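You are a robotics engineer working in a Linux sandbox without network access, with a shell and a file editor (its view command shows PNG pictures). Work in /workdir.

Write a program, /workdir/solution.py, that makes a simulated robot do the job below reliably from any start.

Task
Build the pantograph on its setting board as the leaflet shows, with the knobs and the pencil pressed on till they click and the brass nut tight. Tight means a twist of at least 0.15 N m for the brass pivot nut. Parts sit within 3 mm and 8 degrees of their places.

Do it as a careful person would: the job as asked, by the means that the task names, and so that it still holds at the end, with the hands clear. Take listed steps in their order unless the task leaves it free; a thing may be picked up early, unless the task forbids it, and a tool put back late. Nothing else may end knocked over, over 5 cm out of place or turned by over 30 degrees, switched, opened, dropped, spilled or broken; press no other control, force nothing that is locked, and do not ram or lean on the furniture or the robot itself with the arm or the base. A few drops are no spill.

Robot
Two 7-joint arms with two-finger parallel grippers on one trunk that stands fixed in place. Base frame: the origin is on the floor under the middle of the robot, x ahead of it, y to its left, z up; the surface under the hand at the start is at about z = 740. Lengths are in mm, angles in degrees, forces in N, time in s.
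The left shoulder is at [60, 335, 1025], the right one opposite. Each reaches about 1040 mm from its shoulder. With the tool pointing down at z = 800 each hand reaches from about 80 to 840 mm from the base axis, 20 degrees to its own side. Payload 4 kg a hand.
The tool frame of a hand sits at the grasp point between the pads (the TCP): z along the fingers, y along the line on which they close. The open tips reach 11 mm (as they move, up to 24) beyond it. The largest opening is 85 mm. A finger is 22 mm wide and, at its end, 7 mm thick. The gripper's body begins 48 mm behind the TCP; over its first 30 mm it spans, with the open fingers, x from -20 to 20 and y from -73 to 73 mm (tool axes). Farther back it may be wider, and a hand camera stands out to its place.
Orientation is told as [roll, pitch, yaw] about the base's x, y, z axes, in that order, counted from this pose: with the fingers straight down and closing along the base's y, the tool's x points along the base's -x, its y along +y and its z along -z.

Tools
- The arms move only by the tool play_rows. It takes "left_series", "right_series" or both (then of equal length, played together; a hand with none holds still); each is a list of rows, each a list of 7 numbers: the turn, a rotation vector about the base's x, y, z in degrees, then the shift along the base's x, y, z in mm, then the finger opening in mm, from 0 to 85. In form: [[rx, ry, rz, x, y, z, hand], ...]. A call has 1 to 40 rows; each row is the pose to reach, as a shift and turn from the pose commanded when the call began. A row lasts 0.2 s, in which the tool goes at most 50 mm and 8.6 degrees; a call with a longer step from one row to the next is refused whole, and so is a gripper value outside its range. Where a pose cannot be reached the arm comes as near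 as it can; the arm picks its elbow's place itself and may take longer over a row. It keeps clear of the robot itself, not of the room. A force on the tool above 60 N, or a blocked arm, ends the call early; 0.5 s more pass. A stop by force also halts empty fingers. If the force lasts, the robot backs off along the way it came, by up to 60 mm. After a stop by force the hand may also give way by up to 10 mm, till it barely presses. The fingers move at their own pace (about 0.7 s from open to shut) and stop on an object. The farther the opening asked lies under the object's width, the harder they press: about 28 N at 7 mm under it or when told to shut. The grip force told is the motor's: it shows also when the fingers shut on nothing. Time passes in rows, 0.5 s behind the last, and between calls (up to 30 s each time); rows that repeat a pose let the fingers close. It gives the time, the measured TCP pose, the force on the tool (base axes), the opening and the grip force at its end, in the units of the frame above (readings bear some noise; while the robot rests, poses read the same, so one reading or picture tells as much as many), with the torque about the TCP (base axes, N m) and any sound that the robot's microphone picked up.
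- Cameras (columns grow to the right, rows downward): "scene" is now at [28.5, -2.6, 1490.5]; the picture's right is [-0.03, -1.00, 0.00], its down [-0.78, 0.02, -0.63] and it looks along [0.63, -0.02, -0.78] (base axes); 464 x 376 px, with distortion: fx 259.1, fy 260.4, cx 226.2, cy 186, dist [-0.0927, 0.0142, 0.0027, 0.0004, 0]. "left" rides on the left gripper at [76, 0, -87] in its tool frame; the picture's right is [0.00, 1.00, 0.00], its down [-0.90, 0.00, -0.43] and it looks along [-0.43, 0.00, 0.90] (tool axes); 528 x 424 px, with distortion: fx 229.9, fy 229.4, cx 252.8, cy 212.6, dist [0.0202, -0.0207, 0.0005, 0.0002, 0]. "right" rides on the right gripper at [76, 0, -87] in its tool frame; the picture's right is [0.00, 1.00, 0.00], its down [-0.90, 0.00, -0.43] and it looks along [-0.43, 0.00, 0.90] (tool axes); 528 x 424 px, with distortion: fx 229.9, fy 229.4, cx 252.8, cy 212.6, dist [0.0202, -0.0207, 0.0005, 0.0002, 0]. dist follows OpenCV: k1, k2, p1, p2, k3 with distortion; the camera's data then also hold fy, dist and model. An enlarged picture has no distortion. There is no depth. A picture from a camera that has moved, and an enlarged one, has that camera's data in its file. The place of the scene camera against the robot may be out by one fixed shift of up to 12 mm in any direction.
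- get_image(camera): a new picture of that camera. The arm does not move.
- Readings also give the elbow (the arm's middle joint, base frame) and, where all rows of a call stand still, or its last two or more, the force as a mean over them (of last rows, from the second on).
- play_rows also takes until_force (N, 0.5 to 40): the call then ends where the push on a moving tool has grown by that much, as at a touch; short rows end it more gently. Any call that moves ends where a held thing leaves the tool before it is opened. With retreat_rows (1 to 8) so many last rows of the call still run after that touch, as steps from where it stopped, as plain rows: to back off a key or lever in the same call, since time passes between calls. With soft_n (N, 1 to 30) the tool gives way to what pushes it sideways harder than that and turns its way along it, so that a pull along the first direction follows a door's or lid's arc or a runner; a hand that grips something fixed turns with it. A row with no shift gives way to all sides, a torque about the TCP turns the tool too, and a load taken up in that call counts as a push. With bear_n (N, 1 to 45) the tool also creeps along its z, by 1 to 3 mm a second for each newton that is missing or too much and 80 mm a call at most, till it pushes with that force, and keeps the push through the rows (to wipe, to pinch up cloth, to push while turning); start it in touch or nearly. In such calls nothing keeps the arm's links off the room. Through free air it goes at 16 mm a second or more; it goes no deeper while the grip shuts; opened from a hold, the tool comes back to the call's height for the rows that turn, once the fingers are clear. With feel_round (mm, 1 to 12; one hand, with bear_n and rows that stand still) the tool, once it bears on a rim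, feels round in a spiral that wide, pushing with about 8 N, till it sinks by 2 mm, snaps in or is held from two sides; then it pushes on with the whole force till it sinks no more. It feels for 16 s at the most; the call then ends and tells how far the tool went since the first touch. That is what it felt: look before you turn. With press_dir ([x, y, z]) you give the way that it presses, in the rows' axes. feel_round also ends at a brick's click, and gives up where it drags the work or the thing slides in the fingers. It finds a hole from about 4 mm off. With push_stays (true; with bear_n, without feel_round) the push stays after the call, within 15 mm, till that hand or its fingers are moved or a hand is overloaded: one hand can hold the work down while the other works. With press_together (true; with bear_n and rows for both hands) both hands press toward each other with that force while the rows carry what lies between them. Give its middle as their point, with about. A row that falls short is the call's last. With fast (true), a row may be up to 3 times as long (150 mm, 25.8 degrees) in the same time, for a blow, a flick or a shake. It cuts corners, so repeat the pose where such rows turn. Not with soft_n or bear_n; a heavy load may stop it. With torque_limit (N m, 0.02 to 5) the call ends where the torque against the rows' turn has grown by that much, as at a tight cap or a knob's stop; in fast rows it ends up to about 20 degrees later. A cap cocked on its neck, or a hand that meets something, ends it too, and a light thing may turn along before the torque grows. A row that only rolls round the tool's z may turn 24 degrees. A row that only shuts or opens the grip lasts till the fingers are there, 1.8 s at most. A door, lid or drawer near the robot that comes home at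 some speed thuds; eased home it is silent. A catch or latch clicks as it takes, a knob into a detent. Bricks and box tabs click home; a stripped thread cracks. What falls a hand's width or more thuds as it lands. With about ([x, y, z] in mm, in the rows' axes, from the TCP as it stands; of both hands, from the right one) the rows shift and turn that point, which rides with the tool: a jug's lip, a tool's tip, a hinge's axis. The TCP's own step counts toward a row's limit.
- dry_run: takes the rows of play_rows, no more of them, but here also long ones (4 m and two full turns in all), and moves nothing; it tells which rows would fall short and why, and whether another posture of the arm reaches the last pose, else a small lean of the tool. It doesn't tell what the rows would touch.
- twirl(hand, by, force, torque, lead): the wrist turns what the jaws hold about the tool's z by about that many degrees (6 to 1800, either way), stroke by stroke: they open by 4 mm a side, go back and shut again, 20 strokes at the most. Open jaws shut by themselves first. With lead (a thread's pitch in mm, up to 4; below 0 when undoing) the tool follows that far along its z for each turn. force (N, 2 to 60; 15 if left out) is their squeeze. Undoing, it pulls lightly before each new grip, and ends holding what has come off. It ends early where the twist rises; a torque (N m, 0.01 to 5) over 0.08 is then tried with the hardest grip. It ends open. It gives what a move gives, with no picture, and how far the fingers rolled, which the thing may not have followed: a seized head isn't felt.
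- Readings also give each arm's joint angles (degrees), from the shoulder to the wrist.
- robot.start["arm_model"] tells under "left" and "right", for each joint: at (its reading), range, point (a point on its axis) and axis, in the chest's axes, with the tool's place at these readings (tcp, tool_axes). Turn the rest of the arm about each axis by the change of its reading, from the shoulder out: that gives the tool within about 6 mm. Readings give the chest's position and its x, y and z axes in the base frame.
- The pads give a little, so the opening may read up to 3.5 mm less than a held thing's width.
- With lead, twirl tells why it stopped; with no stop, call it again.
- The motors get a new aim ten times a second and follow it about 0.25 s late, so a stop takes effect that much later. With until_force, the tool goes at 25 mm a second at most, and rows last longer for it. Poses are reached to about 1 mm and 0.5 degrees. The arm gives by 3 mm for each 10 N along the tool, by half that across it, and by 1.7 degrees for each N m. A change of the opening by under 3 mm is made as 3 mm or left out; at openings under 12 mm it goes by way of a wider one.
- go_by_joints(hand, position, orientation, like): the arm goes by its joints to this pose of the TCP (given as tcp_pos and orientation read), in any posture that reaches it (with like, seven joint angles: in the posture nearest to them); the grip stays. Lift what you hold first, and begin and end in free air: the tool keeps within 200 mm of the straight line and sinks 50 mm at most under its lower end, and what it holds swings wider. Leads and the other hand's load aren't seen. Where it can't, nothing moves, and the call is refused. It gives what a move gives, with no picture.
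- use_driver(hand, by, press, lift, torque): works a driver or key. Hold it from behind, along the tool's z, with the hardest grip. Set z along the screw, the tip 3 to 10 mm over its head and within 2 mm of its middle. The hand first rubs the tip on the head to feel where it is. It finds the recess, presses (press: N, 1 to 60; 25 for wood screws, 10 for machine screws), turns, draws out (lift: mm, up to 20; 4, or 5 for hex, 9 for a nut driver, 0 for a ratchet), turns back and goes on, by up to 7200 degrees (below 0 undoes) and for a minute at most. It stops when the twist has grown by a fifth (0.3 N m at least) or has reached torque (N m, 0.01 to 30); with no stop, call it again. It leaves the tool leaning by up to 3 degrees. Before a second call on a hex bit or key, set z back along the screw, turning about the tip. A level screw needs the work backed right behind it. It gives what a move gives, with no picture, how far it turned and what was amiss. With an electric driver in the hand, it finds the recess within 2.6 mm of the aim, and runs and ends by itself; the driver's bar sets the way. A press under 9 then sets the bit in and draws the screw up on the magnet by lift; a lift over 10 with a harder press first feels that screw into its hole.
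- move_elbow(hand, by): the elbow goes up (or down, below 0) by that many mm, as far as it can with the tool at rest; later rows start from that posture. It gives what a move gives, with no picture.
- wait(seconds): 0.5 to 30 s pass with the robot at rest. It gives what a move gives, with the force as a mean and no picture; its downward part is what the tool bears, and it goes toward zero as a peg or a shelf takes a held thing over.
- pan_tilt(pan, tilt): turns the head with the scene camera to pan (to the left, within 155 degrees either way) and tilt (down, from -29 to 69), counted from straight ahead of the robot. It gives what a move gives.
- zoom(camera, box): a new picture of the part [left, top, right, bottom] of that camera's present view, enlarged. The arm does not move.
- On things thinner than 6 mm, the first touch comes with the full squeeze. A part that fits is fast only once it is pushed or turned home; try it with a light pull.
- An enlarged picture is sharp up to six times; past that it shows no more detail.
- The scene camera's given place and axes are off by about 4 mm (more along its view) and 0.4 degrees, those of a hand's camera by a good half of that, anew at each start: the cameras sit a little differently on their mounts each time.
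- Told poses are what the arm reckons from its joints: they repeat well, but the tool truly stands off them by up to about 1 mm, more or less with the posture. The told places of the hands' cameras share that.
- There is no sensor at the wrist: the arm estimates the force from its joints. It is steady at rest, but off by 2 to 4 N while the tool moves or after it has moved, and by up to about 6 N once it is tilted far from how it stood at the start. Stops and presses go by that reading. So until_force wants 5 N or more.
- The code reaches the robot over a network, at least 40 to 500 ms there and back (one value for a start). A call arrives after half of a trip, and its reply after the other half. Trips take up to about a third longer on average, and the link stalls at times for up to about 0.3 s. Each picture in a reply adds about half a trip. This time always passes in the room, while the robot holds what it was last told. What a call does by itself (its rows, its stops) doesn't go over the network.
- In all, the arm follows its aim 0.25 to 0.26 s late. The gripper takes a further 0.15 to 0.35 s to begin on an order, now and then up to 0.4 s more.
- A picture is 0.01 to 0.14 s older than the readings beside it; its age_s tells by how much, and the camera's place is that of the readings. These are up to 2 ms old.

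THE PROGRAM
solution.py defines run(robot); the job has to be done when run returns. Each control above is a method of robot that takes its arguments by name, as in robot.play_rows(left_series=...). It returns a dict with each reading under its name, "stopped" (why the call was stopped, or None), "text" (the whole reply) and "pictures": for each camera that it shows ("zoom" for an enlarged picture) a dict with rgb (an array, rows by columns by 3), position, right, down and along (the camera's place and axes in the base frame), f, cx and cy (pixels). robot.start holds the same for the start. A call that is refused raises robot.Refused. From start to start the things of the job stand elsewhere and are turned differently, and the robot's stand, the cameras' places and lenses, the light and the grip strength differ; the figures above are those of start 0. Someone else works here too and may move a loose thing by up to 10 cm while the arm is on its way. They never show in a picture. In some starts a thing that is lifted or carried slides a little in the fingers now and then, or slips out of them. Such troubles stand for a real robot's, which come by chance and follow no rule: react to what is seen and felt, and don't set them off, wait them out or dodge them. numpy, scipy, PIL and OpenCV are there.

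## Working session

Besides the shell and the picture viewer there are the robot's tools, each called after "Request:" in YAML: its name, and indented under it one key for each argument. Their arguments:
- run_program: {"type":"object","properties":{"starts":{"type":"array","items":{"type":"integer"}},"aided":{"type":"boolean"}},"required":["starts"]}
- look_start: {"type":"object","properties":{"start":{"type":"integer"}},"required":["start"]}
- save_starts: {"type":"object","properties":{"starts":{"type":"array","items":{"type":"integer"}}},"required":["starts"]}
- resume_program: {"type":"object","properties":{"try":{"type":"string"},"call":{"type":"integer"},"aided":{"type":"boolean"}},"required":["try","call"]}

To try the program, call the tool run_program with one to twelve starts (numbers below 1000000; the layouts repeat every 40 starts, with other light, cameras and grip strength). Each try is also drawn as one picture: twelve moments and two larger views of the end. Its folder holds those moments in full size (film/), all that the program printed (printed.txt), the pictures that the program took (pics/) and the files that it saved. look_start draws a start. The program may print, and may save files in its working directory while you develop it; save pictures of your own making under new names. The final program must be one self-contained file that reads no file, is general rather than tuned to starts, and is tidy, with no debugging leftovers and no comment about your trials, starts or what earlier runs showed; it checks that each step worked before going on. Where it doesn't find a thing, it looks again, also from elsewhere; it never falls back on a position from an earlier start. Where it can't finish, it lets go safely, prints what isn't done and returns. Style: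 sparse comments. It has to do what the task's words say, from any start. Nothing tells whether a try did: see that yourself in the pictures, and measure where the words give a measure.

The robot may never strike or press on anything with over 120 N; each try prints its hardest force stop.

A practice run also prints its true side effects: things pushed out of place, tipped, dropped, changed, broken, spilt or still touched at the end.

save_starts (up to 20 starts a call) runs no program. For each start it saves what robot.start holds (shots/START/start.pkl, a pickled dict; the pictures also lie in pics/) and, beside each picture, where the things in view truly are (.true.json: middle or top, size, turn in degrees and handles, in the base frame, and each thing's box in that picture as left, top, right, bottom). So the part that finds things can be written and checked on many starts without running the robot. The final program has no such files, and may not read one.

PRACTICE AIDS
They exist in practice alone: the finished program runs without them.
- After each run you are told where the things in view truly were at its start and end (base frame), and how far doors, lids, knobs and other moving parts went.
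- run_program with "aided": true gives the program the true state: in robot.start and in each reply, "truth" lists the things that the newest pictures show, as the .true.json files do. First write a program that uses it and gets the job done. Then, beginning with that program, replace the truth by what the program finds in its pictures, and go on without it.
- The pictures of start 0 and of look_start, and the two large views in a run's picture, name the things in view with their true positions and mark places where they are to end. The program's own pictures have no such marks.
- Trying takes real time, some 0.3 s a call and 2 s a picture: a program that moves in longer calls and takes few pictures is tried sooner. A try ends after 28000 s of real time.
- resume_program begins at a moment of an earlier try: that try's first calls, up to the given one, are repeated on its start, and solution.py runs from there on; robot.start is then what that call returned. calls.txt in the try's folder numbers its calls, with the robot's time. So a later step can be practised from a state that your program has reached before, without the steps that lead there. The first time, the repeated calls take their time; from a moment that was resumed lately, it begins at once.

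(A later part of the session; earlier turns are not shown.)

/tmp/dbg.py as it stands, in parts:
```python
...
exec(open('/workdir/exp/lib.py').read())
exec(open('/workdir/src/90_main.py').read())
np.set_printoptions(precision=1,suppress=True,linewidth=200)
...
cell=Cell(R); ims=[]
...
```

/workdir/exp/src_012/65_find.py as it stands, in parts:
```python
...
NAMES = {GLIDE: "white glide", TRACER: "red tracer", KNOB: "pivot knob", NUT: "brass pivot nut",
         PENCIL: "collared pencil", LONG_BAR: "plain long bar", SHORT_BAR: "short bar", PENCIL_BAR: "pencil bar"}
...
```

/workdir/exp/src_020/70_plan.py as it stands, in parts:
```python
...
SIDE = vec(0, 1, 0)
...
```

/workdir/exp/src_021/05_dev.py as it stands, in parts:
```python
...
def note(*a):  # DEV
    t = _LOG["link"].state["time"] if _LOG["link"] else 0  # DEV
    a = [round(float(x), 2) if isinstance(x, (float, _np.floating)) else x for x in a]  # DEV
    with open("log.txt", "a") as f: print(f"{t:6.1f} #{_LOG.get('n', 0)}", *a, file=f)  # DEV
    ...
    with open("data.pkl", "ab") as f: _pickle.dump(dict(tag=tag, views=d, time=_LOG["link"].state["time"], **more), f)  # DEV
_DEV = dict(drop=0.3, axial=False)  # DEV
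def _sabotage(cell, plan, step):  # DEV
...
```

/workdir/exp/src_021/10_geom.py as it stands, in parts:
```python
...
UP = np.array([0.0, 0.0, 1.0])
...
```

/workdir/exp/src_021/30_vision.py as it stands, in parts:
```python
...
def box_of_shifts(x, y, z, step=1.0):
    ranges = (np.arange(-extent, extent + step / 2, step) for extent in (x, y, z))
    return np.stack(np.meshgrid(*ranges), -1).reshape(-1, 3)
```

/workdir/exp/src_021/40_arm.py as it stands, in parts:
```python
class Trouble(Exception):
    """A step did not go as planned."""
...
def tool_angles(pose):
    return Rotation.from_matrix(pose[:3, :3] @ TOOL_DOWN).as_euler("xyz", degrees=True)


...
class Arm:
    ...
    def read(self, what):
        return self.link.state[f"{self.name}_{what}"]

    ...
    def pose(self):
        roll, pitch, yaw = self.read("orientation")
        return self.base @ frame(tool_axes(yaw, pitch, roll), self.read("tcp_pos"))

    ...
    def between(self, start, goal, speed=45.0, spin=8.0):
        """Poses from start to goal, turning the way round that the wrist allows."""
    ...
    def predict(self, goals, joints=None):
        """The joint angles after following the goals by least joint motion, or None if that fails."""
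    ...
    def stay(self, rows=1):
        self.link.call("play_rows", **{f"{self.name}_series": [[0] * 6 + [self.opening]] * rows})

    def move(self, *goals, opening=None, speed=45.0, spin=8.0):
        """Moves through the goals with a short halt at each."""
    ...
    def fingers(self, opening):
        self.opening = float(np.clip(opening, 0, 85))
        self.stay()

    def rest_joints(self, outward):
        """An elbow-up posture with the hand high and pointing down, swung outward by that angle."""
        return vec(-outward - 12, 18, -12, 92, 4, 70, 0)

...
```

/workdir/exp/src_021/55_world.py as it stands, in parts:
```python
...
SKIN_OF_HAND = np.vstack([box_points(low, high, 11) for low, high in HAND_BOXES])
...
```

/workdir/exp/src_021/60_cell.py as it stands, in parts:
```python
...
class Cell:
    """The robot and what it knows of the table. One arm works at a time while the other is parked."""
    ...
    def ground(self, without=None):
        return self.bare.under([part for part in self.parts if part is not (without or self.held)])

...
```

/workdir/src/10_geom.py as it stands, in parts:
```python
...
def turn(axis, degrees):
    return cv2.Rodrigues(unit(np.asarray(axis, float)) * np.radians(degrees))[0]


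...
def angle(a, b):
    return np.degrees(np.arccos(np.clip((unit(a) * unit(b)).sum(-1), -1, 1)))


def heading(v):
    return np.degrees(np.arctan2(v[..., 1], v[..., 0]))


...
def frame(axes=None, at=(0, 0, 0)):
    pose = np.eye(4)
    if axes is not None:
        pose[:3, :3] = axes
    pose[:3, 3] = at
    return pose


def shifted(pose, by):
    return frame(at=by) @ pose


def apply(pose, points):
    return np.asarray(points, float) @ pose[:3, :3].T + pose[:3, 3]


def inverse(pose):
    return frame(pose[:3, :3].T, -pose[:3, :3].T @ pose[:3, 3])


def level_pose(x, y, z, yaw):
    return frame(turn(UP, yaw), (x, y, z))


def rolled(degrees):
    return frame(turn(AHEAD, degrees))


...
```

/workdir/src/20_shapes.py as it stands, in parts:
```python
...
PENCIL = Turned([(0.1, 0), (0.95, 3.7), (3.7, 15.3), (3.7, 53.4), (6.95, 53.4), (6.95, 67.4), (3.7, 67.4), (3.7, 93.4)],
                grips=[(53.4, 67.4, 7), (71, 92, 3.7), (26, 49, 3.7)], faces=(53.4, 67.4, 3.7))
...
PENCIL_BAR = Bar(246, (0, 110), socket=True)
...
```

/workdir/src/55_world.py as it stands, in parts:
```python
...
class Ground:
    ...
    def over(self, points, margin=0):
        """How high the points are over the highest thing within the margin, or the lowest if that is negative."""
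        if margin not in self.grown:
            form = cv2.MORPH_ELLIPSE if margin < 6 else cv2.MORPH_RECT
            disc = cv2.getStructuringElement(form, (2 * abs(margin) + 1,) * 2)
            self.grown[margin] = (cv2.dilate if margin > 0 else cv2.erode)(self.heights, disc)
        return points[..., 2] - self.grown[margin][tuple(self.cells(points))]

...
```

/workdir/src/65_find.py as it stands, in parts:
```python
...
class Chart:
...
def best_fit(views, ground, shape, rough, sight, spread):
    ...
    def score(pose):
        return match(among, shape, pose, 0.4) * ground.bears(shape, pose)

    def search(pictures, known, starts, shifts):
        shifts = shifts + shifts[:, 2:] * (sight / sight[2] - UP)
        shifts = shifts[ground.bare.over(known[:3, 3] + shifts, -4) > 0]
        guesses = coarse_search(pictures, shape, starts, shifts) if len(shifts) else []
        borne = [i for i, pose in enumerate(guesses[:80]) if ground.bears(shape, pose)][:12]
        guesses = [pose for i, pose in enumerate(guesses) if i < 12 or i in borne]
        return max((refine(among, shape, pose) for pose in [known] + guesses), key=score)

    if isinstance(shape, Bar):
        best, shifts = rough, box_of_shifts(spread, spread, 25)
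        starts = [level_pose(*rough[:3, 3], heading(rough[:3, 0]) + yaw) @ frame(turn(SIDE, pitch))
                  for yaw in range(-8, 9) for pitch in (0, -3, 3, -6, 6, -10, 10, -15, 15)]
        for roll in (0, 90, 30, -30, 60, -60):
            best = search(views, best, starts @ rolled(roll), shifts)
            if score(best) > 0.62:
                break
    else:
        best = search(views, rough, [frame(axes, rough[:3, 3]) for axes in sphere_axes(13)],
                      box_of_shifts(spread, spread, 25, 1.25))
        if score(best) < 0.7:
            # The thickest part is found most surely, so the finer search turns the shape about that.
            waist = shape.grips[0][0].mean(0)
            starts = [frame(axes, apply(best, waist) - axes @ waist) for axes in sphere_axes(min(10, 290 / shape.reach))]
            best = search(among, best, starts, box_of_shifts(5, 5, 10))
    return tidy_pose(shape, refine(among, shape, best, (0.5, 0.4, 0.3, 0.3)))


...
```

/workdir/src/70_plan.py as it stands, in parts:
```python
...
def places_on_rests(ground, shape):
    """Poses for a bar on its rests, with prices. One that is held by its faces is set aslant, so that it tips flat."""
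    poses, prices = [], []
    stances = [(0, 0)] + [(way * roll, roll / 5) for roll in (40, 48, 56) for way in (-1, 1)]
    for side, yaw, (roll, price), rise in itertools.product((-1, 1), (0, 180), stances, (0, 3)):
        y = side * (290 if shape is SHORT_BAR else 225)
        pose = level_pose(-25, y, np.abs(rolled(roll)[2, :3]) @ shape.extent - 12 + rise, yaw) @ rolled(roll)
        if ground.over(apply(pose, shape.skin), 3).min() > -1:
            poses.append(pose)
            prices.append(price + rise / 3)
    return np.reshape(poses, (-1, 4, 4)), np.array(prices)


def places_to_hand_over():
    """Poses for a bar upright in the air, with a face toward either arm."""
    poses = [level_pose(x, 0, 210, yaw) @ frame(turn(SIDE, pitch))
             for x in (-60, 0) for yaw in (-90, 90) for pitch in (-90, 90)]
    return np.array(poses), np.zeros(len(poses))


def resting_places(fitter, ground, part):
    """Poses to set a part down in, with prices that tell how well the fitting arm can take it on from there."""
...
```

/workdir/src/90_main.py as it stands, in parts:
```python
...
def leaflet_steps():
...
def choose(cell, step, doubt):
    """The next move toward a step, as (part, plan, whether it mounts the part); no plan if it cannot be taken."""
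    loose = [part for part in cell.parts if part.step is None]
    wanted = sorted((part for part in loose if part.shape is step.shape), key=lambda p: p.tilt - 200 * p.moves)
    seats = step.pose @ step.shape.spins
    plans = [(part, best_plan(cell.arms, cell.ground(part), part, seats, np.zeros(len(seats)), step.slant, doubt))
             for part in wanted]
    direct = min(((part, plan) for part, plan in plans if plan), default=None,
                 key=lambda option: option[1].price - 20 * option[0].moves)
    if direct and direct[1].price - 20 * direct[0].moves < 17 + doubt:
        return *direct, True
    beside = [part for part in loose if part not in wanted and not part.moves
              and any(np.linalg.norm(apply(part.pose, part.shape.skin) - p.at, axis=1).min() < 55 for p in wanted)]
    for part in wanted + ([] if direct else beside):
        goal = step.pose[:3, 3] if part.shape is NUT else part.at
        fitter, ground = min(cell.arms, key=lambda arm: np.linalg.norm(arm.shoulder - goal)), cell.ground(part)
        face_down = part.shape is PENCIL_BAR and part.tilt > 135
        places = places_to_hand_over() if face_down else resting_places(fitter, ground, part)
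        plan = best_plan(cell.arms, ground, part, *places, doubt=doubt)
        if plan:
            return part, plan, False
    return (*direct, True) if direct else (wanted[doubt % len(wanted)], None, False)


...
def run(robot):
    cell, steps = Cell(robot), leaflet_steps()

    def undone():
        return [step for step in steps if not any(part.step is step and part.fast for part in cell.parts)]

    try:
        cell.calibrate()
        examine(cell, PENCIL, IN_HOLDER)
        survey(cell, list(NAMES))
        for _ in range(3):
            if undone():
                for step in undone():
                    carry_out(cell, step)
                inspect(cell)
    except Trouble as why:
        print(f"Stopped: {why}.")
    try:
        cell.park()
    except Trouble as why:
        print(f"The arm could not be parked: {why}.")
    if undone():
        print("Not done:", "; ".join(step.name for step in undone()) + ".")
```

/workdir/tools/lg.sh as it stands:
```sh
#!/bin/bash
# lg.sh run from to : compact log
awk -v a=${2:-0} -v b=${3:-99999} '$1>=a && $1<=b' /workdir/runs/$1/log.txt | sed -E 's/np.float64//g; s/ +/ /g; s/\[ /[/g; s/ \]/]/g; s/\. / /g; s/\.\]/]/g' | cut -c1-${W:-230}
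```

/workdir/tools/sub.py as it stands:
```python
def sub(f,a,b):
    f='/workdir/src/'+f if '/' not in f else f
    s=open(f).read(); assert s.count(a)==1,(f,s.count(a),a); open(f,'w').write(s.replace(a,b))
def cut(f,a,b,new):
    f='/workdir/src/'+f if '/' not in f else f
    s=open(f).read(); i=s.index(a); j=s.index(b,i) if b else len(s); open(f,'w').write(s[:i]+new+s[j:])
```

View /workdir/view/a.png

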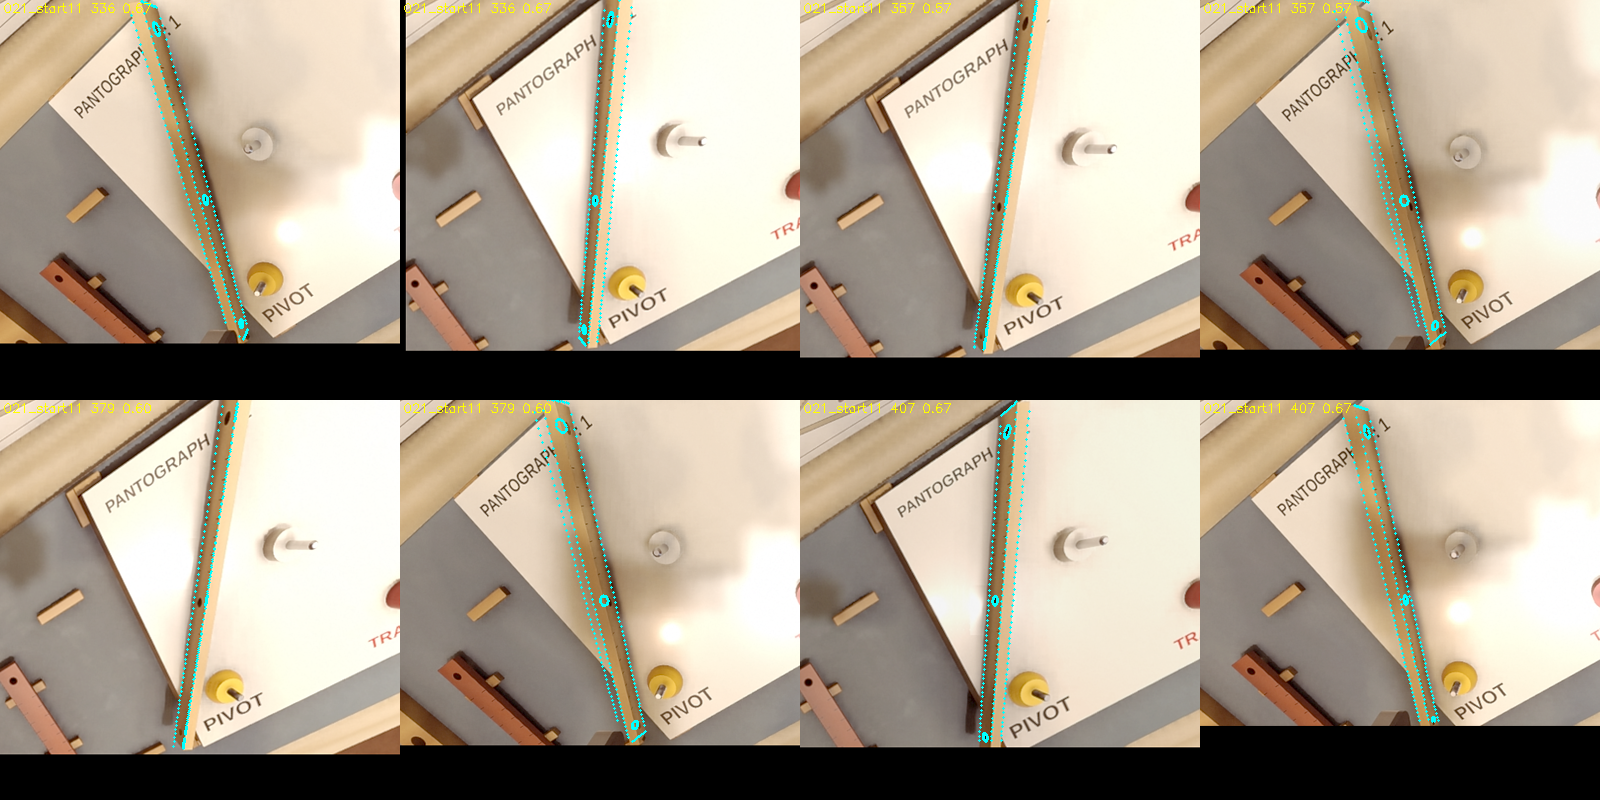

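```bash
cd /workdir && python3 - <<'EOF'
exec(open('tools/sub.py').read())
cut('65_find.py','''        best, shifts = rough, box_of_shifts(spread''','''    else:
        best = search(views, rough, [frame(axes''','''        shifts = box_of_shifts(spread, spread, 25)
        starts = [level_pose(*rough[:3, 3], heading(rough[:3, 0]) + yaw) @ frame(turn(SIDE, pitch))
                  for yaw in range(-8, 9) for pitch in (0, -3, 3, -6, 6, -10, 10, -15, 15)]
        best = search(views, rough, starts, shifts)
        if score(best) < 0.62:
            best = search(views, best, starts @ rolled(90), shifts)
            starts = [best @ frame(turn(SIDE, pitch)) @ rolled(roll) for pitch in (-2, 0, 2) for roll in range(0, 180, 12)]
            best = search(views, best, starts, box_of_shifts(10, 10, 10))
''')
sub('70_plan.py','''    stances = [(0, 0)] + [(way * roll, roll / 5) for roll in (40, 48, 56) for way in (-1, 1)]
    for side, yaw, (roll, price), rise in itertools.product((-1, 1), (0, 180), stances, (0, 3)):''','''    stances = [(0, 0), (180, 15)] + [(way * roll, roll / 2 - 14) for roll in (40, 48, 56) for way in (-1, 1)]
    for side, yaw, (roll, price), rise in itertools.product((-1, 1), (0, 180), stances, (0, 3.5)):''')
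sub('90_main.py','''        face_down = part.shape is PENCIL_BAR and part.tilt > 135
        places = places_to_hand_over() if face_down else resting_places(fitter, ground, part)
''','''        places = resting_places(fitter, ground, part)
        if part.shape is PENCIL_BAR and part.tilt > 135:
            places = map(np.concatenate, zip(places, places_to_hand_over()))
''')
EOF
python3 exp/e5.py 021_start11 336.1,357.2,379.1,406.9; sed 's/^tile(ims.*//' exp/e5.py > /tmp/dbg.py; cat >> /tmp/dbg.py <<'EOF'
for P in (level_pose(-25,-225,-6,0)@rolled(180),level_pose(-25,-225,-6,180)@rolled(180),level_pose(-25,225,-6,180)@rolled(180),level_pose(0,-130,10,20)@rolled(90),level_pose(0,-130,10,20)@rolled(-90)):
    cell.parts[-1].pose=P
    part,plan,mount=choose(cell,step,0)
    print('  ',NAMES[part.shape],mount,plan and (plan.arm.name,round(plan.price,1),tool_angles(plan.pick),tool_angles(plan.place),plan.target[:3,3],round(angle(plan.target[:3,2],UP)),plan.width,plan.opening,(inverse(part.pose)@plan.pick)[:3,3]))
    if plan and plan.target[2,3]>100:
        taker=[a for a in cell.arms if a is not plan.arm][0]; grip=inverse(plan.place)@plan.target
        tool=shifted(plan.target@rolled(180)@inverse(grip)@frame(at=3*UP),50*UP)
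        print('   taker',tool_angles(tool),taker.predict([tool@frame(at=-110*UP),tool],taker.rest_joints(45)))
EOF
python3 /tmp/dbg.py 021_start2 532.8 | sed 's/np.float64//g'
```

```text
plain long bar 0.34 -> 0.67 [  9.7 132.4  10.3] 89 3.2
   plain long bar False ('left', np.float64(19.3), array([ -1.1,  -0.1, 151.1]), array([-34.,   0., 180.]), array([-25. , 225. ,  -1.5]), 56, np.float64(8.0), (np.float64(21.0), np.float64(21.0)), array([ -0. , -19.8,  -0. ])) 2.7
plain long bar 0.33 -> 0.65 [  9.4 132.4  10.1] 90 2.9
   plain long bar False ('left', np.float64(19.3), array([ -0.3,  -0.2, 151.1]), array([-34.,   0., 180.]), array([-25. , 225. ,  -1.5]), 56, np.float64(8.0), (np.float64(21.0), np.float64(21.0)), array([ 0. , 19.8,  0. ])) 1.7
plain long bar 0.35 -> 0.65 [  9.4 132.2  10.4] 90 2.6
   plain long bar False ('left', np.float64(19.3), array([ -0.4,  -0.2, 151.1]), array([-34.,   0., 180.]), array([-25. , 225. ,  -1.5]), 56, np.float64(8.0), (np.float64(21.0), np.float64(21.0)), array([ 0. , 19.8,  0. ])) 1.6
plain long bar 0.37 -> 0.68 [  9.6 132.3  10.3] 90 3.0
   plain long bar False ('left', np.float64(19.3), array([ -0.1,  -0.2, 151.2]), array([-34.,   0., 180.]), array([-25. , 225. ,  -1.5]), 56, np.float64(8.0), (np.float64(21.0), np.float64(21.0)), array([ 0. , 19.8,  0. ])) 1.7
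  sockets [0.1 0.1 0.1 0.1] [ True  True False False]
pencil bar 0.77 -> 0.76 [  -0.2 -141.2    5.4] 180 1.1
   pencil bar False ('right', (22.5), array([   0. ,    0. , -156.5]), array([  0.,   0., 180.]), array([ -25. , -225. ,   -4.5]), 180, (20.0), ((33.0), (33.0)), array([ -0. ,   0. , -21.3])) 2.0
  sockets [0.1 0.1 0.1 0.1] [ True  True False False]
pencil bar 0.77 -> 0.76 [  -0.2 -141.2    5.4] 180 1.0
   pencil bar False ('right', (22.5), array([   0. ,    0. , -156.5]), array([  0.,   0., 180.]), array([ -25. , -225. ,   -4.5]), 180, (20.0), ((33.0), (33.0)), array([ -0. ,   0. , -21.3])) 0.6
   pencil bar False ('right', (11.8), array([  0., -30., 180.]), array([  0.,  60., -90.]), array([-60.,   0., 210.]), 90, (20.0), ((33.0), (33.0)), array([-40.8,   0. , -15.9]))
   taker [ 0. 60. 90.] [-17.8  50.4 -44.3  85.1 -36.7  47.  103.9]
   pencil bar False ('right', (11.8), array([ -0., -30., 180.]), array([  0.,  60., -90.]), array([-60.,   0., 210.]), 90, (20.0), ((33.0), (33.0)), array([ 40.8,   0. , -15.9]))
   taker [ 0. 60. 90.] [-17.8  50.4 -44.3  85.1 -36.7  47.  103.9]
   pencil bar False ('left', (12.0), array([ -0., -30., 180.]), array([ 0., 60., 90.]), array([-60.,   0., 210.]), 90, (20.0), ((33.0), (33.0)), array([ 40.8,   0. , -15.9]))
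   taker [  0.  60. -90.] [-19.7  50.  -44.2  85.6 -36.5  48.4 104.8]
   pencil bar False ('right', (21.7), array([   0.,    0., -160.]), array([ 34.,   0., 180.]), array([ -25. , -225. ,   -1.5]), 56, (8.0), ((21.0), (21.0)), array([32. , 19.8,  0. ]))
   pencil bar False ('right', (14.4), array([   0.,    0., -160.]), array([-50.,   0., 180.]), array([ -25., -225.,    1.]), 40, (8.0), ((21.0), (21.0)), array([  0. , -18.3,   0. ]))
```

```bash
cd /workdir && python3 - <<'EOF'
exec(open('tools/sub.py').read())
cut('05_dev.py','_DEV = dict(',None,'''_DEV = dict(drop=0.0, axial=False, bars=True)  # DEV
def _sabotage(cell, plan, step):  # DEV
    rng = _DEV.setdefault("rng", _np.random.default_rng(int(abs(cell.link.robot.start["left_tcp_pos"][0]) * 10 + abs(cell.link.robot.start["right_tcp_pos"][1]) * 1000) + _DEV.get("seed", 0)))  # DEV
    bar = _DEV["bars"] and isinstance(step.shape, Bar)  # DEV
    if _DEV.get(step.name, 0) > bar * (step.shape is PENCIL_BAR) or not bar and rng.random() >= _DEV["drop"] * (2 if step.shape is PENCIL else 1): return  # DEV
    _DEV[step.name] = _DEV.get(step.name, 0) + 1; arm = plan.arm  # DEV
    way = cell.way(arm, shifted(plan.place, (step.travel + 18) * UP))  # DEV
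    if arm.predict(way) is None: return  # DEV
    poses = sum((arm.between(a, b, 28) for a, b in zip([arm.pose] + way, way)), [])  # DEV
    k = int(rng.integers(min(3, len(poses) - 1), len(poses)))  # DEV
    arm.move(*[w for w in way if any(abs(w - p).max() < 1e-3 for p in poses[:k])], poses[k])  # DEV
    if bar and rng.random() < 0.75:  # DEV
        up = shifted(arm.pose, 25 * UP); tilted = up @ rolled(rng.choice([-1, 1]) * rng.uniform(50, 80))  # DEV
        if arm.predict([up, tilted]) is not None and cell.ground().over(apply(tilted, SKIN_OF_HAND), 10).min() > 5: arm.move(up, tilted)  # DEV
    note("SABOTAGE", step.name, arm.pose[:3, 3], tool_angles(arm.pose)); arm.fingers(arm.width + 30); arm.stay(3); arm.fingers(0)  # DEV
    raise Trouble("sabotage")  # DEV
''')
sub('90_main.py','''    cell, steps = Cell(robot), leaflet_steps()
''','''    cell, steps = Cell(robot), leaflet_steps()
    if _DEV["bars"]: steps = steps[:8]  # DEV
''')
EOF
tools/build.sh dev; python3 tools/names.py | grep -v "unused local"
```

```text
2042 solution.py
undefined []
unused ['_']
unused methods []
long [1135, 1149, 1210, 1260, 1268, 1468, 1509]
```

Request:
run_program:
  starts: [2,11,5,6,7,8,9,10]
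  aided: true

```text
start 2: the program ran to its end; ended at 547 s after 338 calls; force stops 0; side effects: none; picture: runs/022_start2/film.png
truly, at the start (base frame, mm): white glide middle [783.0, 421.0, 764.0], turned -96.0 degrees; white glide middle [673.0, 466.0, 751.0], turned 175.0 degrees; red tracer middle [486.0, 120.0, 776.0], turned -150.0 degrees; white glide middle [738.0, 402.0, 776.0], turned -9.0 degrees; plain long bar middle [620.0, 215.0, 764.0], turned -180.0 degrees; short bar middle [620.0, 280.0, 764.0], turned -180.0 degrees; pencil bar middle [620.0, -235.0, 770.0], turned -180.0 degrees; short bar middle [620.0, -300.0, 764.0], turned -180.0 degrees; pivot knob middle [476.0, -111.0, 759.0], turned 17.0 degrees; pivot knob middle [490.0, -289.0, 759.0], turned -39.0 degrees; pivot knob middle [737.0, -366.0, 759.0], turned -136.0 degrees; pivot knob middle [584.0, -476.0, 747.0], turned -75.0 degrees; brass pivot nut middle [475.0, -445.0, 753.0], turned -10.0 degrees; collared pencil middle [745.0, -310.0, 801.0], turned -90.0 degrees; setting board middle [645.0, -10.0, 776.0], turned -90.0 degrees; pantograph parts board middle [620.0, -10.0, 774.0], turned -90.0 degrees
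truly, at the end (base frame, mm): white glide middle [660.0, -80.0, 783.0], turned -162.0 degrees; red tracer middle [575.0, -10.0, 783.0], turned -166.0 degrees; plain long bar middle [660.0, 60.0, 788.0], turned 140.0 degrees; short bar middle [618.0, -46.0, 788.0], turned 140.0 degrees; pencil bar middle [619.0, -235.0, 770.0], turned -180.0 degrees; short bar middle [623.0, -212.0, 756.0], turned 179.0 degrees; pivot knob middle [476.0, -111.0, 759.0], turned 17.0 degrees; pivot knob middle [490.0, -289.0, 759.0], turned -39.0 degrees; pivot knob middle [737.0, -366.0, 759.0], turned -136.0 degrees; pivot knob middle [584.0, -476.0, 747.0], turned -75.0 degrees; brass pivot nut middle [475.0, -445.0, 753.0], turned -10.0 degrees; collared pencil middle [745.0, -310.0, 801.0], turned -90.0 degrees
Stopped: the fingers met something at the short bar.
Not done: the upper short bar; the pencil bar.

start 11: the program ran to its end; ended at 656 s after 399 calls; force stops 0; side effects: none; picture: runs/022_start11/film.png
truly, at the start (base frame, mm): white glide middle [406.0, 252.0, 753.0], turned 49.0 degrees; white glide middle [428.0, 320.0, 776.0], turned 145.0 degrees; red tracer middle [614.0, 371.0, 753.0], turned 156.0 degrees; white glide middle [693.0, 347.0, 776.0], turned 97.0 degrees; plain long bar middle [570.0, 165.0, 764.0], turned -180.0 degrees; short bar middle [570.0, 230.0, 764.0], turned -180.0 degrees; pencil bar middle [570.0, -285.0, 770.0], turned -180.0 degrees; short bar middle [570.0, -350.0, 764.0], turned -180.0 degrees; pivot knob middle [566.0, -492.0, 747.0], turned 38.0 degrees; pivot knob middle [611.0, -510.0, 747.0], turned 163.0 degrees; pivot knob middle [455.0, -345.0, 759.0], turned 24.0 degrees; pivot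 knob middle [401.0, -479.0, 747.0], turned 125.0 degrees; brass pivot nut middle [578.0, -427.0, 759.0], turned -126.0 degrees; collared pencil middle [695.0, -360.0, 801.0], turned -90.0 degrees; pantograph parts board middle [570.0, -60.0, 774.0], turned -90.0 degrees; setting board middle [595.0, -60.0, 776.0], turned -90.0 degrees
truly, at the end (base frame, mm): white glide middle [610.0, -130.0, 783.0], turned 28.0 degrees; white glide middle [610.0, 10.0, 783.0], turned 116.0 degrees; red tracer middle [526.0, -60.0, 783.0], turned -56.0 degrees; white glide middle [695.0, -60.0, 783.0], turned 67.0 degrees; plain long bar middle [610.0, 10.0, 788.0], turned 141.0 degrees; short bar middle [568.0, -95.0, 788.0], turned 140.0 degrees; pencil bar middle [610.0, -130.0, 802.0], turned -140.0 degrees; short bar middle [569.0, -25.0, 796.0], turned 40.0 degrees; pivot knob middle [566.0, -492.0, 747.0], turned 38.0 degrees; pivot knob middle [611.0, -510.0, 747.0], turned 163.0 degrees; pivot knob middle [451.0, -350.0, 759.0], turned 24.0 degrees; pivot knob middle [401.0, -479.0, 747.0], turned 125.0 degrees; brass pivot nut middle [578.0, -427.0, 759.0], turned -126.0 degrees; collared pencil middle [695.0, -360.0, 801.0], turned -90.0 degrees

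start 5: the program ran to its end; ended at 430 s after 275 calls; force stops 0; side effects: none; picture: runs/022_start5/film.png
truly, at the start (base frame, mm): white glide middle [446.0, 325.0, 776.0], turned 111.0 degrees; white glide middle [469.0, 215.0, 776.0], turned -4.0 degrees; red tracer middle [705.0, 372.0, 764.0], turned -61.0 degrees; white glide middle [420.0, 371.0, 764.0], turned 131.0 degrees; plain long bar middle [570.0, 165.0, 764.0], turned -180.0 degrees; short bar middle [570.0, 230.0, 764.0], turned -180.0 degrees; pencil bar middle [570.0, -285.0, 770.0], turned -180.0 degrees; short bar middle [570.0, -350.0, 764.0], turned -180.0 degrees; pivot knob middle [402.0, -395.0, 747.0], turned 63.0 degrees; pivot knob middle [465.0, -318.0, 759.0], turned 177.0 degrees; pivot knob middle [442.0, -355.0, 759.0], turned 91.0 degrees; pivot knob middle [700.0, -415.0, 759.0], turned -151.0 degrees; brass pivot nut middle [419.0, -452.0, 759.0], turned -175.0 degrees; collared pencil middle [695.0, -360.0, 801.0], turned -90.0 degrees; setting board middle [595.0, -60.0, 776.0], turned -90.0 degrees; pantograph parts board middle [570.0, -60.0, 774.0], turned -90.0 degrees
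truly, at the end (base frame, mm): white glide middle [610.0, 11.0, 783.0], turned 81.0 degrees; white glide middle [695.0, -59.0, 783.0], turned 36.0 degrees; red tracer middle [525.0, -59.0, 783.0], turned -116.0 degrees; white glide middle [610.0, -129.0, 783.0], turned -57.0 degrees; plain long bar middle [610.0, 10.0, 788.0], turned 140.0 degrees; short bar middle [568.0, -24.0, 796.0], turned -141.0 degrees; pencil bar middle [611.0, -129.0, 802.0], turned -141.0 degrees; short bar middle [568.0, -95.0, 788.0], turned 140.0 degrees; pivot knob middle [402.0, -395.0, 747.0], turned 63.0 degrees; pivot knob middle [465.0, -318.0, 759.0], turned 177.0 degrees; pivot knob middle [442.0, -355.0, 759.0], turned 91.0 degrees; pivot knob middle [700.0, -415.0, 759.0], turned -151.0 degrees; brass pivot nut middle [419.0, -452.0, 759.0], turned -175.0 degrees; collared pencil middle [695.0, -360.0, 801.0], turned -90.0 degrees

start 6: the program ran to its end; ended at 578 s after 364 calls; force stops 0; side effects: none; picture: runs/022_start6/film.png
truly, at the start (base frame, mm): white glide middle [575.0, 372.0, 764.0], turned -16.0 degrees; white glide middle [493.0, 248.0, 776.0], turned -30.0 degrees; red tracer middle [473.0, 331.0, 776.0], turned 9.0 degrees; white glide middle [728.0, 416.0, 751.0], turned 180.0 degrees; plain long bar middle [620.0, 165.0, 764.0], turned -180.0 degrees; short bar middle [620.0, 230.0, 764.0], turned -180.0 degrees; pencil bar middle [620.0, -285.0, 770.0], turned -180.0 degrees; short bar middle [620.0, -350.0, 764.0], turned -180.0 degrees; pivot knob middle [490.0, -344.0, 759.0], turned 179.0 degrees; pivot knob middle [468.0, -294.0, 759.0], turned 107.0 degrees; pivot knob middle [659.0, -518.0, 747.0], turned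 166.0 degrees; pivot knob middle [616.0, -435.0, 759.0], turned -110.0 degrees; brass pivot nut middle [557.0, -393.0, 759.0], turned -37.0 degrees; collared pencil middle [745.0, -360.0, 801.0], turned -90.0 degrees; pantograph parts board middle [620.0, -60.0, 774.0], turned -90.0 degrees; setting board middle [645.0, -60.0, 776.0], turned -90.0 degrees
truly, at the end (base frame, mm): white glide middle [660.0, 10.0, 783.0], turned -33.0 degrees; white glide middle [744.0, -60.0, 783.0], turned -57.0 degrees; red tracer middle [575.0, -59.0, 783.0], turned -22.0 degrees; white glide middle [660.0, -130.0, 783.0], turned 41.0 degrees; plain long bar middle [660.0, 11.0, 788.0], turned 140.0 degrees; short bar middle [618.0, -95.0, 788.0], turned 140.0 degrees; pencil bar middle [660.0, -130.0, 802.0], turned -140.0 degrees; short bar middle [618.0, -25.0, 796.0], turned -141.0 degrees; pivot knob middle [490.0, -344.0, 759.0], turned 179.0 degrees; pivot knob middle [468.0, -294.0, 759.0], turned 107.0 degrees; pivot knob middle [659.0, -518.0, 747.0], turned 166.0 degrees; pivot knob middle [616.0, -435.0, 759.0], turned -110.0 degrees; brass pivot nut middle [557.0, -393.0, 759.0], turned -37.0 degrees; collared pencil middle [745.0, -360.0, 801.0], turned -90.0 degrees

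start 7: the program ran to its end; ended at 692 s after 404 calls; force stops 0; side effects: none; picture: runs/022_start7/film.png
truly, at the start (base frame, mm): white glide middle [861.0, 353.0, 751.0], turned 88.0 degrees; white glide middle [468.0, 231.0, 776.0], turned 121.0 degrees; red tracer middle [542.0, 353.0, 776.0], turned -86.0 degrees; white glide middle [533.0, 274.0, 776.0], turned 145.0 degrees; plain long bar middle [620.0, 165.0, 764.0], turned -180.0 degrees; short bar middle [620.0, 230.0, 764.0], turned -180.0 degrees; pencil bar middle [620.0, -285.0, 770.0], turned -180.0 degrees; short bar middle [620.0, -350.0, 764.0], turned -180.0 degrees; pivot knob middle [640.0, -498.0, 749.0], turned -166.0 degrees; pivot knob middle [514.0, -405.0, 759.0], turned 2.0 degrees; pivot knob middle [484.0, -461.0, 759.0], turned -57.0 degrees; pivot knob middle [787.0, -491.0, 747.0], turned -22.0 degrees; brass pivot nut middle [452.0, -340.0, 753.0], turned -88.0 degrees; collared pencil middle [745.0, -360.0, 801.0], turned -90.0 degrees; setting board middle [645.0, -60.0, 776.0], turned -90.0 degrees; pantograph parts board middle [620.0, -60.0, 774.0], turned -90.0 degrees
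truly, at the end (base frame, mm): white glide middle [660.0, -129.0, 783.0], turned -49.0 degrees; white glide middle [745.0, -59.0, 783.0], turned 91.0 degrees; red tracer middle [575.0, -60.0, 783.0], turned -56.0 degrees; white glide middle [660.0, 10.0, 783.0], turned 9.0 degrees; plain long bar middle [660.0, 10.0, 788.0], turned 141.0 degrees; short bar middle [618.0, -26.0, 796.0], turned 39.0 degrees; pencil bar middle [661.0, -129.0, 802.0], turned -140.0 degrees; short bar middle [618.0, -95.0, 788.0], turned 141.0 degrees; pivot knob middle [640.0, -498.0, 749.0], turned -166.0 degrees; pivot knob middle [514.0, -405.0, 759.0], turned 2.0 degrees; pivot knob middle [484.0, -461.0, 759.0], turned -57.0 degrees; pivot knob middle [787.0, -491.0, 747.0], turned -22.0 degrees; brass pivot nut middle [452.0, -340.0, 753.0], turned -88.0 degrees; collared pencil middle [745.0, -360.0, 801.0], turned -90.0 degrees

start 8: the program ran to its end; ended at 680 s after 325 calls; force stops 0; side effects: none; picture: runs/022_start8/film.png
truly, at the start (base frame, mm): white glide middle [672.0, 354.0, 776.0], turned 142.0 degrees; white glide middle [502.0, 81.0, 764.0], turned -96.0 degrees; red tracer middle [554.0, 260.0, 776.0], turned -81.0 degrees; white glide middle [738.0, 372.0, 764.0], turned -57.0 degrees; plain long bar middle [670.0, 165.0, 764.0], turned -180.0 degrees; short bar middle [670.0, 230.0, 764.0], turned -180.0 degrees; pencil bar middle [670.0, -285.0, 770.0], turned -180.0 degrees; short bar middle [670.0, -350.0, 764.0], turned -180.0 degrees; pivot knob middle [788.0, -457.0, 759.0], turned -21.0 degrees; pivot knob middle [554.0, -477.0, 759.0], turned 132.0 degrees; pivot knob middle [576.0, -394.0, 759.0], turned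 117.0 degrees; pivot knob middle [476.0, -451.0, 747.0], turned 13.0 degrees; brass pivot nut middle [535.0, -194.0, 759.0], turned 71.0 degrees; collared pencil middle [795.0, -360.0, 801.0], turned -90.0 degrees; pantograph parts board middle [670.0, -60.0, 774.0], turned -90.0 degrees; setting board middle [695.0, -60.0, 776.0], turned -90.0 degrees
truly, at the end (base frame, mm): white glide middle [710.0, -130.0, 783.0], turned 157.0 degrees; white glide middle [795.0, -60.0, 783.0], turned -145.0 degrees; red tracer middle [625.0, -60.0, 783.0], turned -112.0 degrees; white glide middle [710.0, 10.0, 783.0], turned -84.0 degrees; plain long bar middle [710.0, 10.0, 788.0], turned 141.0 degrees; short bar middle [667.0, -94.0, 788.0], turned 141.0 degrees; pencil bar middle [710.0, -130.0, 802.0], turned -141.0 degrees; short bar middle [667.0, -25.0, 796.0], turned -141.0 degrees; pivot knob middle [788.0, -457.0, 759.0], turned -21.0 degrees; pivot knob middle [554.0, -477.0, 759.0], turned 132.0 degrees; pivot knob middle [576.0, -394.0, 759.0], turned 117.0 degrees; pivot knob middle [476.0, -451.0, 747.0], turned 13.0 degrees; brass pivot nut middle [535.0, -194.0, 759.0], turned 71.0 degrees; collared pencil middle [795.0, -360.0, 801.0], turned -90.0 degrees

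start 9: the program ran to its end; ended at 717 s after 410 calls; force stops 0; side effects: none; picture: runs/022_start9/film.png
truly, at the start (base frame, mm): white glide middle [467.0, 109.0, 776.0], turned 136.0 degrees; white glide middle [516.0, 310.0, 776.0], turned 12.0 degrees; red tracer middle [765.0, 455.0, 776.0], turned 162.0 degrees; white glide middle [501.0, 362.0, 776.0], turned -91.0 degrees; plain long bar middle [620.0, 265.0, 764.0], turned -180.0 degrees; short bar middle [620.0, 330.0, 764.0], turned -180.0 degrees; pencil bar middle [620.0, -185.0, 770.0], turned -180.0 degrees; short bar middle [620.0, -250.0, 764.0], turned -180.0 degrees; pivot knob middle [774.0, -345.0, 759.0], turned -30.0 degrees; pivot knob middle [724.0, -317.0, 759.0], turned 118.0 degrees; pivot knob middle [430.0, -316.0, 747.0], turned 92.0 degrees; pivot knob middle [519.0, -264.0, 759.0], turned 60.0 degrees; brass pivot nut middle [577.0, -378.0, 759.0], turned 162.0 degrees; collared pencil middle [745.0, -260.0, 801.0], turned -90.0 degrees; pantograph parts board middle [620.0, 40.0, 774.0], turned -90.0 degrees; setting board middle [645.0, 40.0, 776.0], turned -90.0 degrees
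truly, at the end (base frame, mm): white glide middle [660.0, -30.0, 783.0], turned 107.0 degrees; white glide middle [745.0, 41.0, 783.0], turned 43.0 degrees; red tracer middle [575.0, 41.0, 783.0], turned 117.0 degrees; white glide middle [660.0, 111.0, 783.0], turned -121.0 degrees; plain long bar middle [660.0, 111.0, 788.0], turned 141.0 degrees; short bar middle [618.0, 6.0, 788.0], turned 140.0 degrees; pencil bar middle [660.0, -29.0, 802.0], turned -140.0 degrees; short bar middle [619.0, 76.0, 796.0], turned 39.0 degrees; pivot knob middle [774.0, -345.0, 759.0], turned -30.0 degrees; pivot knob middle [724.0, -317.0, 759.0], turned 118.0 degrees; pivot knob middle [430.0, -316.0, 747.0], turned 92.0 degrees; pivot knob middle [519.0, -264.0, 759.0], turned 60.0 degrees; brass pivot nut middle [577.0, -378.0, 759.0], turned 162.0 degrees; collared pencil middle [745.0, -260.0, 801.0], turned -90.0 degrees

start 10: the program ran to its end; ended at 751 s after 512 calls; force stops 0; side effects: none; picture: runs/022_start10/film.png
truly, at the start (base frame, mm): white glide middle [635.0, 371.0, 764.0], turned 60.0 degrees; white glide middle [591.0, 340.0, 780.0], turned 101.0 degrees; red tracer middle [777.0, 307.0, 751.0], turned 84.0 degrees; white glide middle [442.0, 340.0, 776.0], turned -129.0 degrees; plain long bar middle [570.0, 165.0, 764.0], turned -180.0 degrees; short bar middle [570.0, 230.0, 764.0], turned -180.0 degrees; pencil bar middle [570.0, -285.0, 770.0], turned -180.0 degrees; short bar middle [570.0, -350.0, 764.0], turned -180.0 degrees; pivot knob middle [591.0, -429.0, 759.0], turned 158.0 degrees; pivot knob middle [433.0, -495.0, 749.0], turned 177.0 degrees; pivot knob middle [577.0, -471.0, 759.0], turned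 -174.0 degrees; pivot knob middle [707.0, -428.0, 759.0], turned -155.0 degrees; brass pivot nut middle [453.0, -383.0, 759.0], turned 146.0 degrees; collared pencil middle [695.0, -360.0, 801.0], turned -90.0 degrees; pantograph parts board middle [570.0, -60.0, 774.0], turned -90.0 degrees; setting board middle [595.0, -60.0, 776.0], turned -90.0 degrees
truly, at the end (base frame, mm): white glide middle [695.0, -60.0, 783.0], turned 58.0 degrees; white glide middle [610.0, -130.0, 783.0], turned 34.0 degrees; red tracer middle [525.0, -60.0, 783.0], turned -168.0 degrees; white glide middle [610.0, 10.0, 783.0], turned -174.0 degrees; plain long bar middle [610.0, 10.0, 788.0], turned 140.0 degrees; short bar middle [571.0, 230.0, 764.0], turned 180.0 degrees; pencil bar middle [570.0, -285.0, 770.0], turned -180.0 degrees; short bar middle [585.0, -83.0, 781.0], turned 141.0 degrees; pivot knob middle [591.0, -429.0, 759.0], turned 158.0 degrees; pivot knob middle [433.0, -495.0, 749.0], turned 177.0 degrees; pivot knob middle [577.0, -471.0, 759.0], turned -174.0 degrees; pivot knob middle [707.0, -428.0, 759.0], turned -155.0 degrees; brass pivot nut middle [453.0, -383.0, 759.0], turned 146.0 degrees
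Stopped: the short bar does not stay in its place.
Not done: the lower short bar; the upper short bar; the pencil bar.
```

```bash
cd /workdir; for s in 2 10; do echo "--- $s"; t=$(grep "SABOTAGE" runs/022_start$s/log.txt | tail -1| awk '{print $1}'); W=200 tools/lg.sh 022_start$s $t | grep -v "sockets\|FAILED\|recover \|in hand\|glance\|play_rows" | head -34; done
```

```text
--- 2
 383.7 #227 SABOTAGE the lower short bar [-25.53 -214.12 78.81] [-0.3 0.1 168.37]
 392.6 #233 TROUBLE sabotage
 396.6 #237 examine short bar [-25.36 -213.55 -10] -> [-21.56 -199.91 -7.09] tilt 8.61 score 0.43
 396.6 #237 wider short bar [-25.36 -213.55 -10] -> [-21.56 -199.91 -7.09] tilt 8.61 score 0.43
 404.8 #241 examine short bar [-27.57 -35 16] -> [-19.92 -27.24 12.66] tilt 84.27 score 0.19
 404.8 #241 wider short bar [-27.57 -35 16] -> [-19.92 -27.24 12.66] tilt 84.27 score 0.19
 412.7 #245 likely short bar 0.94 [-34 -198] 0
 418.8 #249 examine short bar [-19.15 -203.4 -18.5] -> [-21.74 -202.83 -15.02] tilt 2.37 score 0.77
 418.8 #249 == the lower short bar mount left price 3.9 part [-24.45 289.8 -7.4] 0.0 pick [0 0 -180] place [0 0 140.48] to [-27.57 -35 16] 0.0 w 20.0 [33 33] [0 0 16.82]
 433.0 #256 closed 20.0 39.9 [0.31 -0.06 0.37] [0.6 -1.7 -0.3]
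 441.7 #261 felt [-0.1 -0.95 -0.46] [-0.5 -1.8 3.8] [0.11 -0.18 -0.08]
 444.9 #265 == pencil bar move right price 8.85 part [-24.67 -225.24 -6.6] 0.0 pick [0 0 179.89] place [0 0 -180] to [-25 -225 -4.5] 0.0 w 20.0 [33 33] [0 0 22.82]
 459.9 #271 closed 20.0 40.0 [-0.45 0.67 0.39] [1.3 0.2 -1]
 466.0 #277 TROUBLE the right arm was stopped: stopped in row 2 (right hand): the held thing left the tool; the commanded pose is now the measured one
 470.1 #281 examine pencil bar [-24.98 -225.43 -10] -> [-25.2 -222.75 -9.63] tilt 158.39 score 0.46
 470.1 #281 wider pencil bar [-24.98 -225.43 -10] -> [-25.2 -222.75 -9.63] tilt 158.39 score 0.46
 470.1 #281 == the upper short bar mount right price 14.54 part [-21.74 -202.83 -15.02] 2.37 pick [2.37 0.17 179.27] place [0 0 -140.48] to [-27.57 35 24] 0.0 w 20.0 [27 33] [0 0 21.32]
 483.6 #287 TROUBLE the fingers met something at the short bar
 487.6 #291 examine short bar [-21.21 -202.71 -15.02] -> [-21.68 -202.99 -15.17] tilt 2.23 score 0.7
 487.6 #291 == the upper short bar mount right price 15.27 part [-21.68 -202.99 -15.17] 2.23 pick [2.23 0.11 179.23] place [0 0 -140.48] to [-27.57 35 24] 0.0 w 20.0 [27 33] [-18 0 22.82]
 495.2 #297 TROUBLE the fingers met something at the short bar
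 499.2 #301 examine short bar [-21.68 -202.94 -15.17] -> [-21.73 -202.73 -15.12] tilt 2.31 score 0.71
 499.2 #301 == the upper short bar mount right price 15.08 part [-21.73 -202.73 -15.12] 2.31 pick [2.3 0.14 179.26] place [0 0 -140.48] to [-27.57 35 24] 0.0 w 20.0 [27 33] [0 0 22.82]
 506.8 #307 TROUBLE the fingers met something at the short bar
 510.6 #311 examine short bar [-21.3 -202.85 -15.12] -> [-21.77 -202.55 -15.44] tilt 2.4 score 0.71
 510.6 #311 == the upper short bar mount right price 18.39 part [-21.77 -202.55 -15.44] 2.4 pick [2.4 0.12 179.24] place [0 0 -140.48] to [-27.57 35 24] 0.0 w 20.0 [27 33] [18 0 22.82]
 519.7 #317 TROUBLE the fingers met something at the short bar
 523.7 #321 examine short bar [-21.72 -202.82 -15.44] -> [-21.7 -202.77 -15.14] tilt 2.44 score 0.71
 523.7 #321 == the upper short bar mount right price 17.09 part [-21.7 -202.77 -15.14] 2.44 pick [2.44 0.1 179.24] place [0 0 -140.48] to [-27.57 35 24] 0.0 w 20.0 [27 33] [0 0 22.82]
 531.6 #327 TROUBLE the fingers met something at the short bar
 535.6 #331 examine short bar [-21.44 -202.76 -15.14] -> [-21.66 -202.72 -15.39] tilt 2.28 score 0.71
 535.6 #331 == the upper short bar mount right price 16.92 part [-21.66 -202.72 -15.39] 2.28 pick [2.28 0.06 179.23] place [0 0 -140.48] to [-27.57 35 24] 0.0 w 20.0 [27 33] [0 0 22.82]
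 543.0 #337 TROUBLE the fingers met something at the short bar
--- 10
 424.2 #243 SABOTAGE the lower short bar [-28.11 -34.43 78.74] [0.1 0.1 140.61]
 432.5 #249 TROUBLE sabotage
 437.9 #253 examine short bar [-28.31 -34.62 10] -> [-10.55 -23.49 9.45] tilt 43.52 score 0.74
 437.9 #253 == short bar move left price 2.92 part [-25.36 290.15 -7.77] 0.0 pick [0 0 179.99] place [0 0 -180] to [-25 290 -8] 0.0 w 20.0 [33 33] [0 0 16.82]
 451.9 #259 closed 20.0 22.6 [-0.09 -0.51 -0.42] [2.3 -1.2 0.1]
 456.1 #263 set down [1.17 -0.31 -0.11] [1.2 -1.5 1.1]
 464.8 #271 examine short bar [-23.81 289.72 -8.11] -> [-23.53 290.39 -7.71] tilt 0.0 score 0.8
 464.8 #271 == short bar move left price 2.92 part [-23.53 290.39 -7.71] 0.0 pick [0 0 179.93] place [0 0 -180] to [-25 290 -8] 0.0 w 20.0 [33 33] [0 0 16.82]
 472.7 #277 closed 20.0 22.9 [0.62 0.42 0.22] [0.5 -1 0.2]
 476.7 #281 set down [0.71 -0.09 0.2] [1.2 0.8 0.5]
 485.4 #289 examine short bar [-24.29 289.91 -7.8] -> [-24.24 290.01 -8.19] tilt 0.0 score 0.81
 485.4 #289 == short bar move left price 2.92 part [-24.24 290.01 -8.19] 0.0 pick [0 0 179.89] place [0 0 -180] to [-25 290 -8] 0.0 w 20.0 [33 33] [0 0 16.82]
 492.5 #294 closed 20.0 23.2 [-0.21 -0.02 -0.1] [1.8 -1.3 -0.3]
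 496.5 #298 set down [-0.08 0.16 -0.37] [0.6 -0.3 1.3]
 505.1 #306 examine short bar [-25.08 290.19 -8.37] -> [-24.64 290.58 -7.76] tilt 0.0 score 0.82
 505.1 #306 == short bar move left price 2.92 part [-24.64 290.58 -7.76] 0.0 pick [0 0 179.93] place [0 0 -180] to [-25 290 -8] 0.0 w 20.0 [33 33] [0 0 16.82]
 512.2 #311 closed 20.0 22.7 [-0.15 0.02 -0.43] [0.8 0.5 0.6]
 516.2 #315 set down [-0.19 0.41 0.17] [1.2 -0.4 0.6]
 524.8 #323 examine short bar [-25.23 290.44 -7.83] -> [-24.48 290.85 -7.83] tilt 0.0 score 0.81
 524.8 #323 == short bar move left price 2.92 part [-24.48 290.85 -7.83] 0.0 pick [0 0 -179.75] place [0 0 -180] to [-25 290 -8] 0.0 w 20.0 [33 33] [0 0 16.82]
 531.8 #328 closed 20.0 22.6 [0.71 0.22 -0.26] [0 -0.3 0.3]
 536.0 #332 set down [0.69 -0.31 0.07] [0.4 0.4 1.7]
 544.7 #340 examine short bar [-24.31 289.71 -7.93] -> [-24.17 289.8 -7.92] tilt 0.0 score 0.81
 544.7 #340 == short bar move left price 2.92 part [-24.17 289.8 -7.92] 0.0 pick [0 0 -179.93] place [0 0 -180] to [-25 290 -8] 0.0 w 20.0 [33 33] [0 0 16.82]
 552.8 #346 closed 20.0 23.8 [0.09 0.01 -0.07] [1.2 -0.2 1.1]
 557.0 #350 set down [0.03 0.17 -0.06] [0 -0.4 1]
 565.7 #358 examine short bar [-24.92 290.08 -8.06] -> [-23.52 290.53 -7.51] tilt 0.0 score 0.8
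 565.7 #358 == short bar move left price 2.92 part [-23.52 290.53 -7.51] 0.0 pick [0 0 -179.96] place [0 0 -180] to [-25 290 -8] 0.0 w 20.0 [33 33] [0 0 16.82]
 572.8 #363 closed 20.0 22.7 [0.09 0.68 0.12] [1 0.1 0.7]
 577.3 #367 set down [0.03 0.23 -0.31] [1.4 -0.8 -1.1]
 585.8 #375 examine short bar [-24.94 290.23 -8.31] -> [-23.98 290.28 -7.39] tilt 0.0 score 0.8
 585.8 #375 == short bar move left price 2.92 part [-23.98 290.28 -7.39] 0.0 pick [0 0 179.93] place [0 0 -180] to [-25 290 -8] 0.0 w 20.0 [33 33] [0 0 16.82]
 592.9 #380 closed 20.0 23.1 [0.57 0.28 -0.1] [0.9 -0.8 0.7]
 594.0 #382 SLID [-0.42 0.81 1.88] -1.0
```

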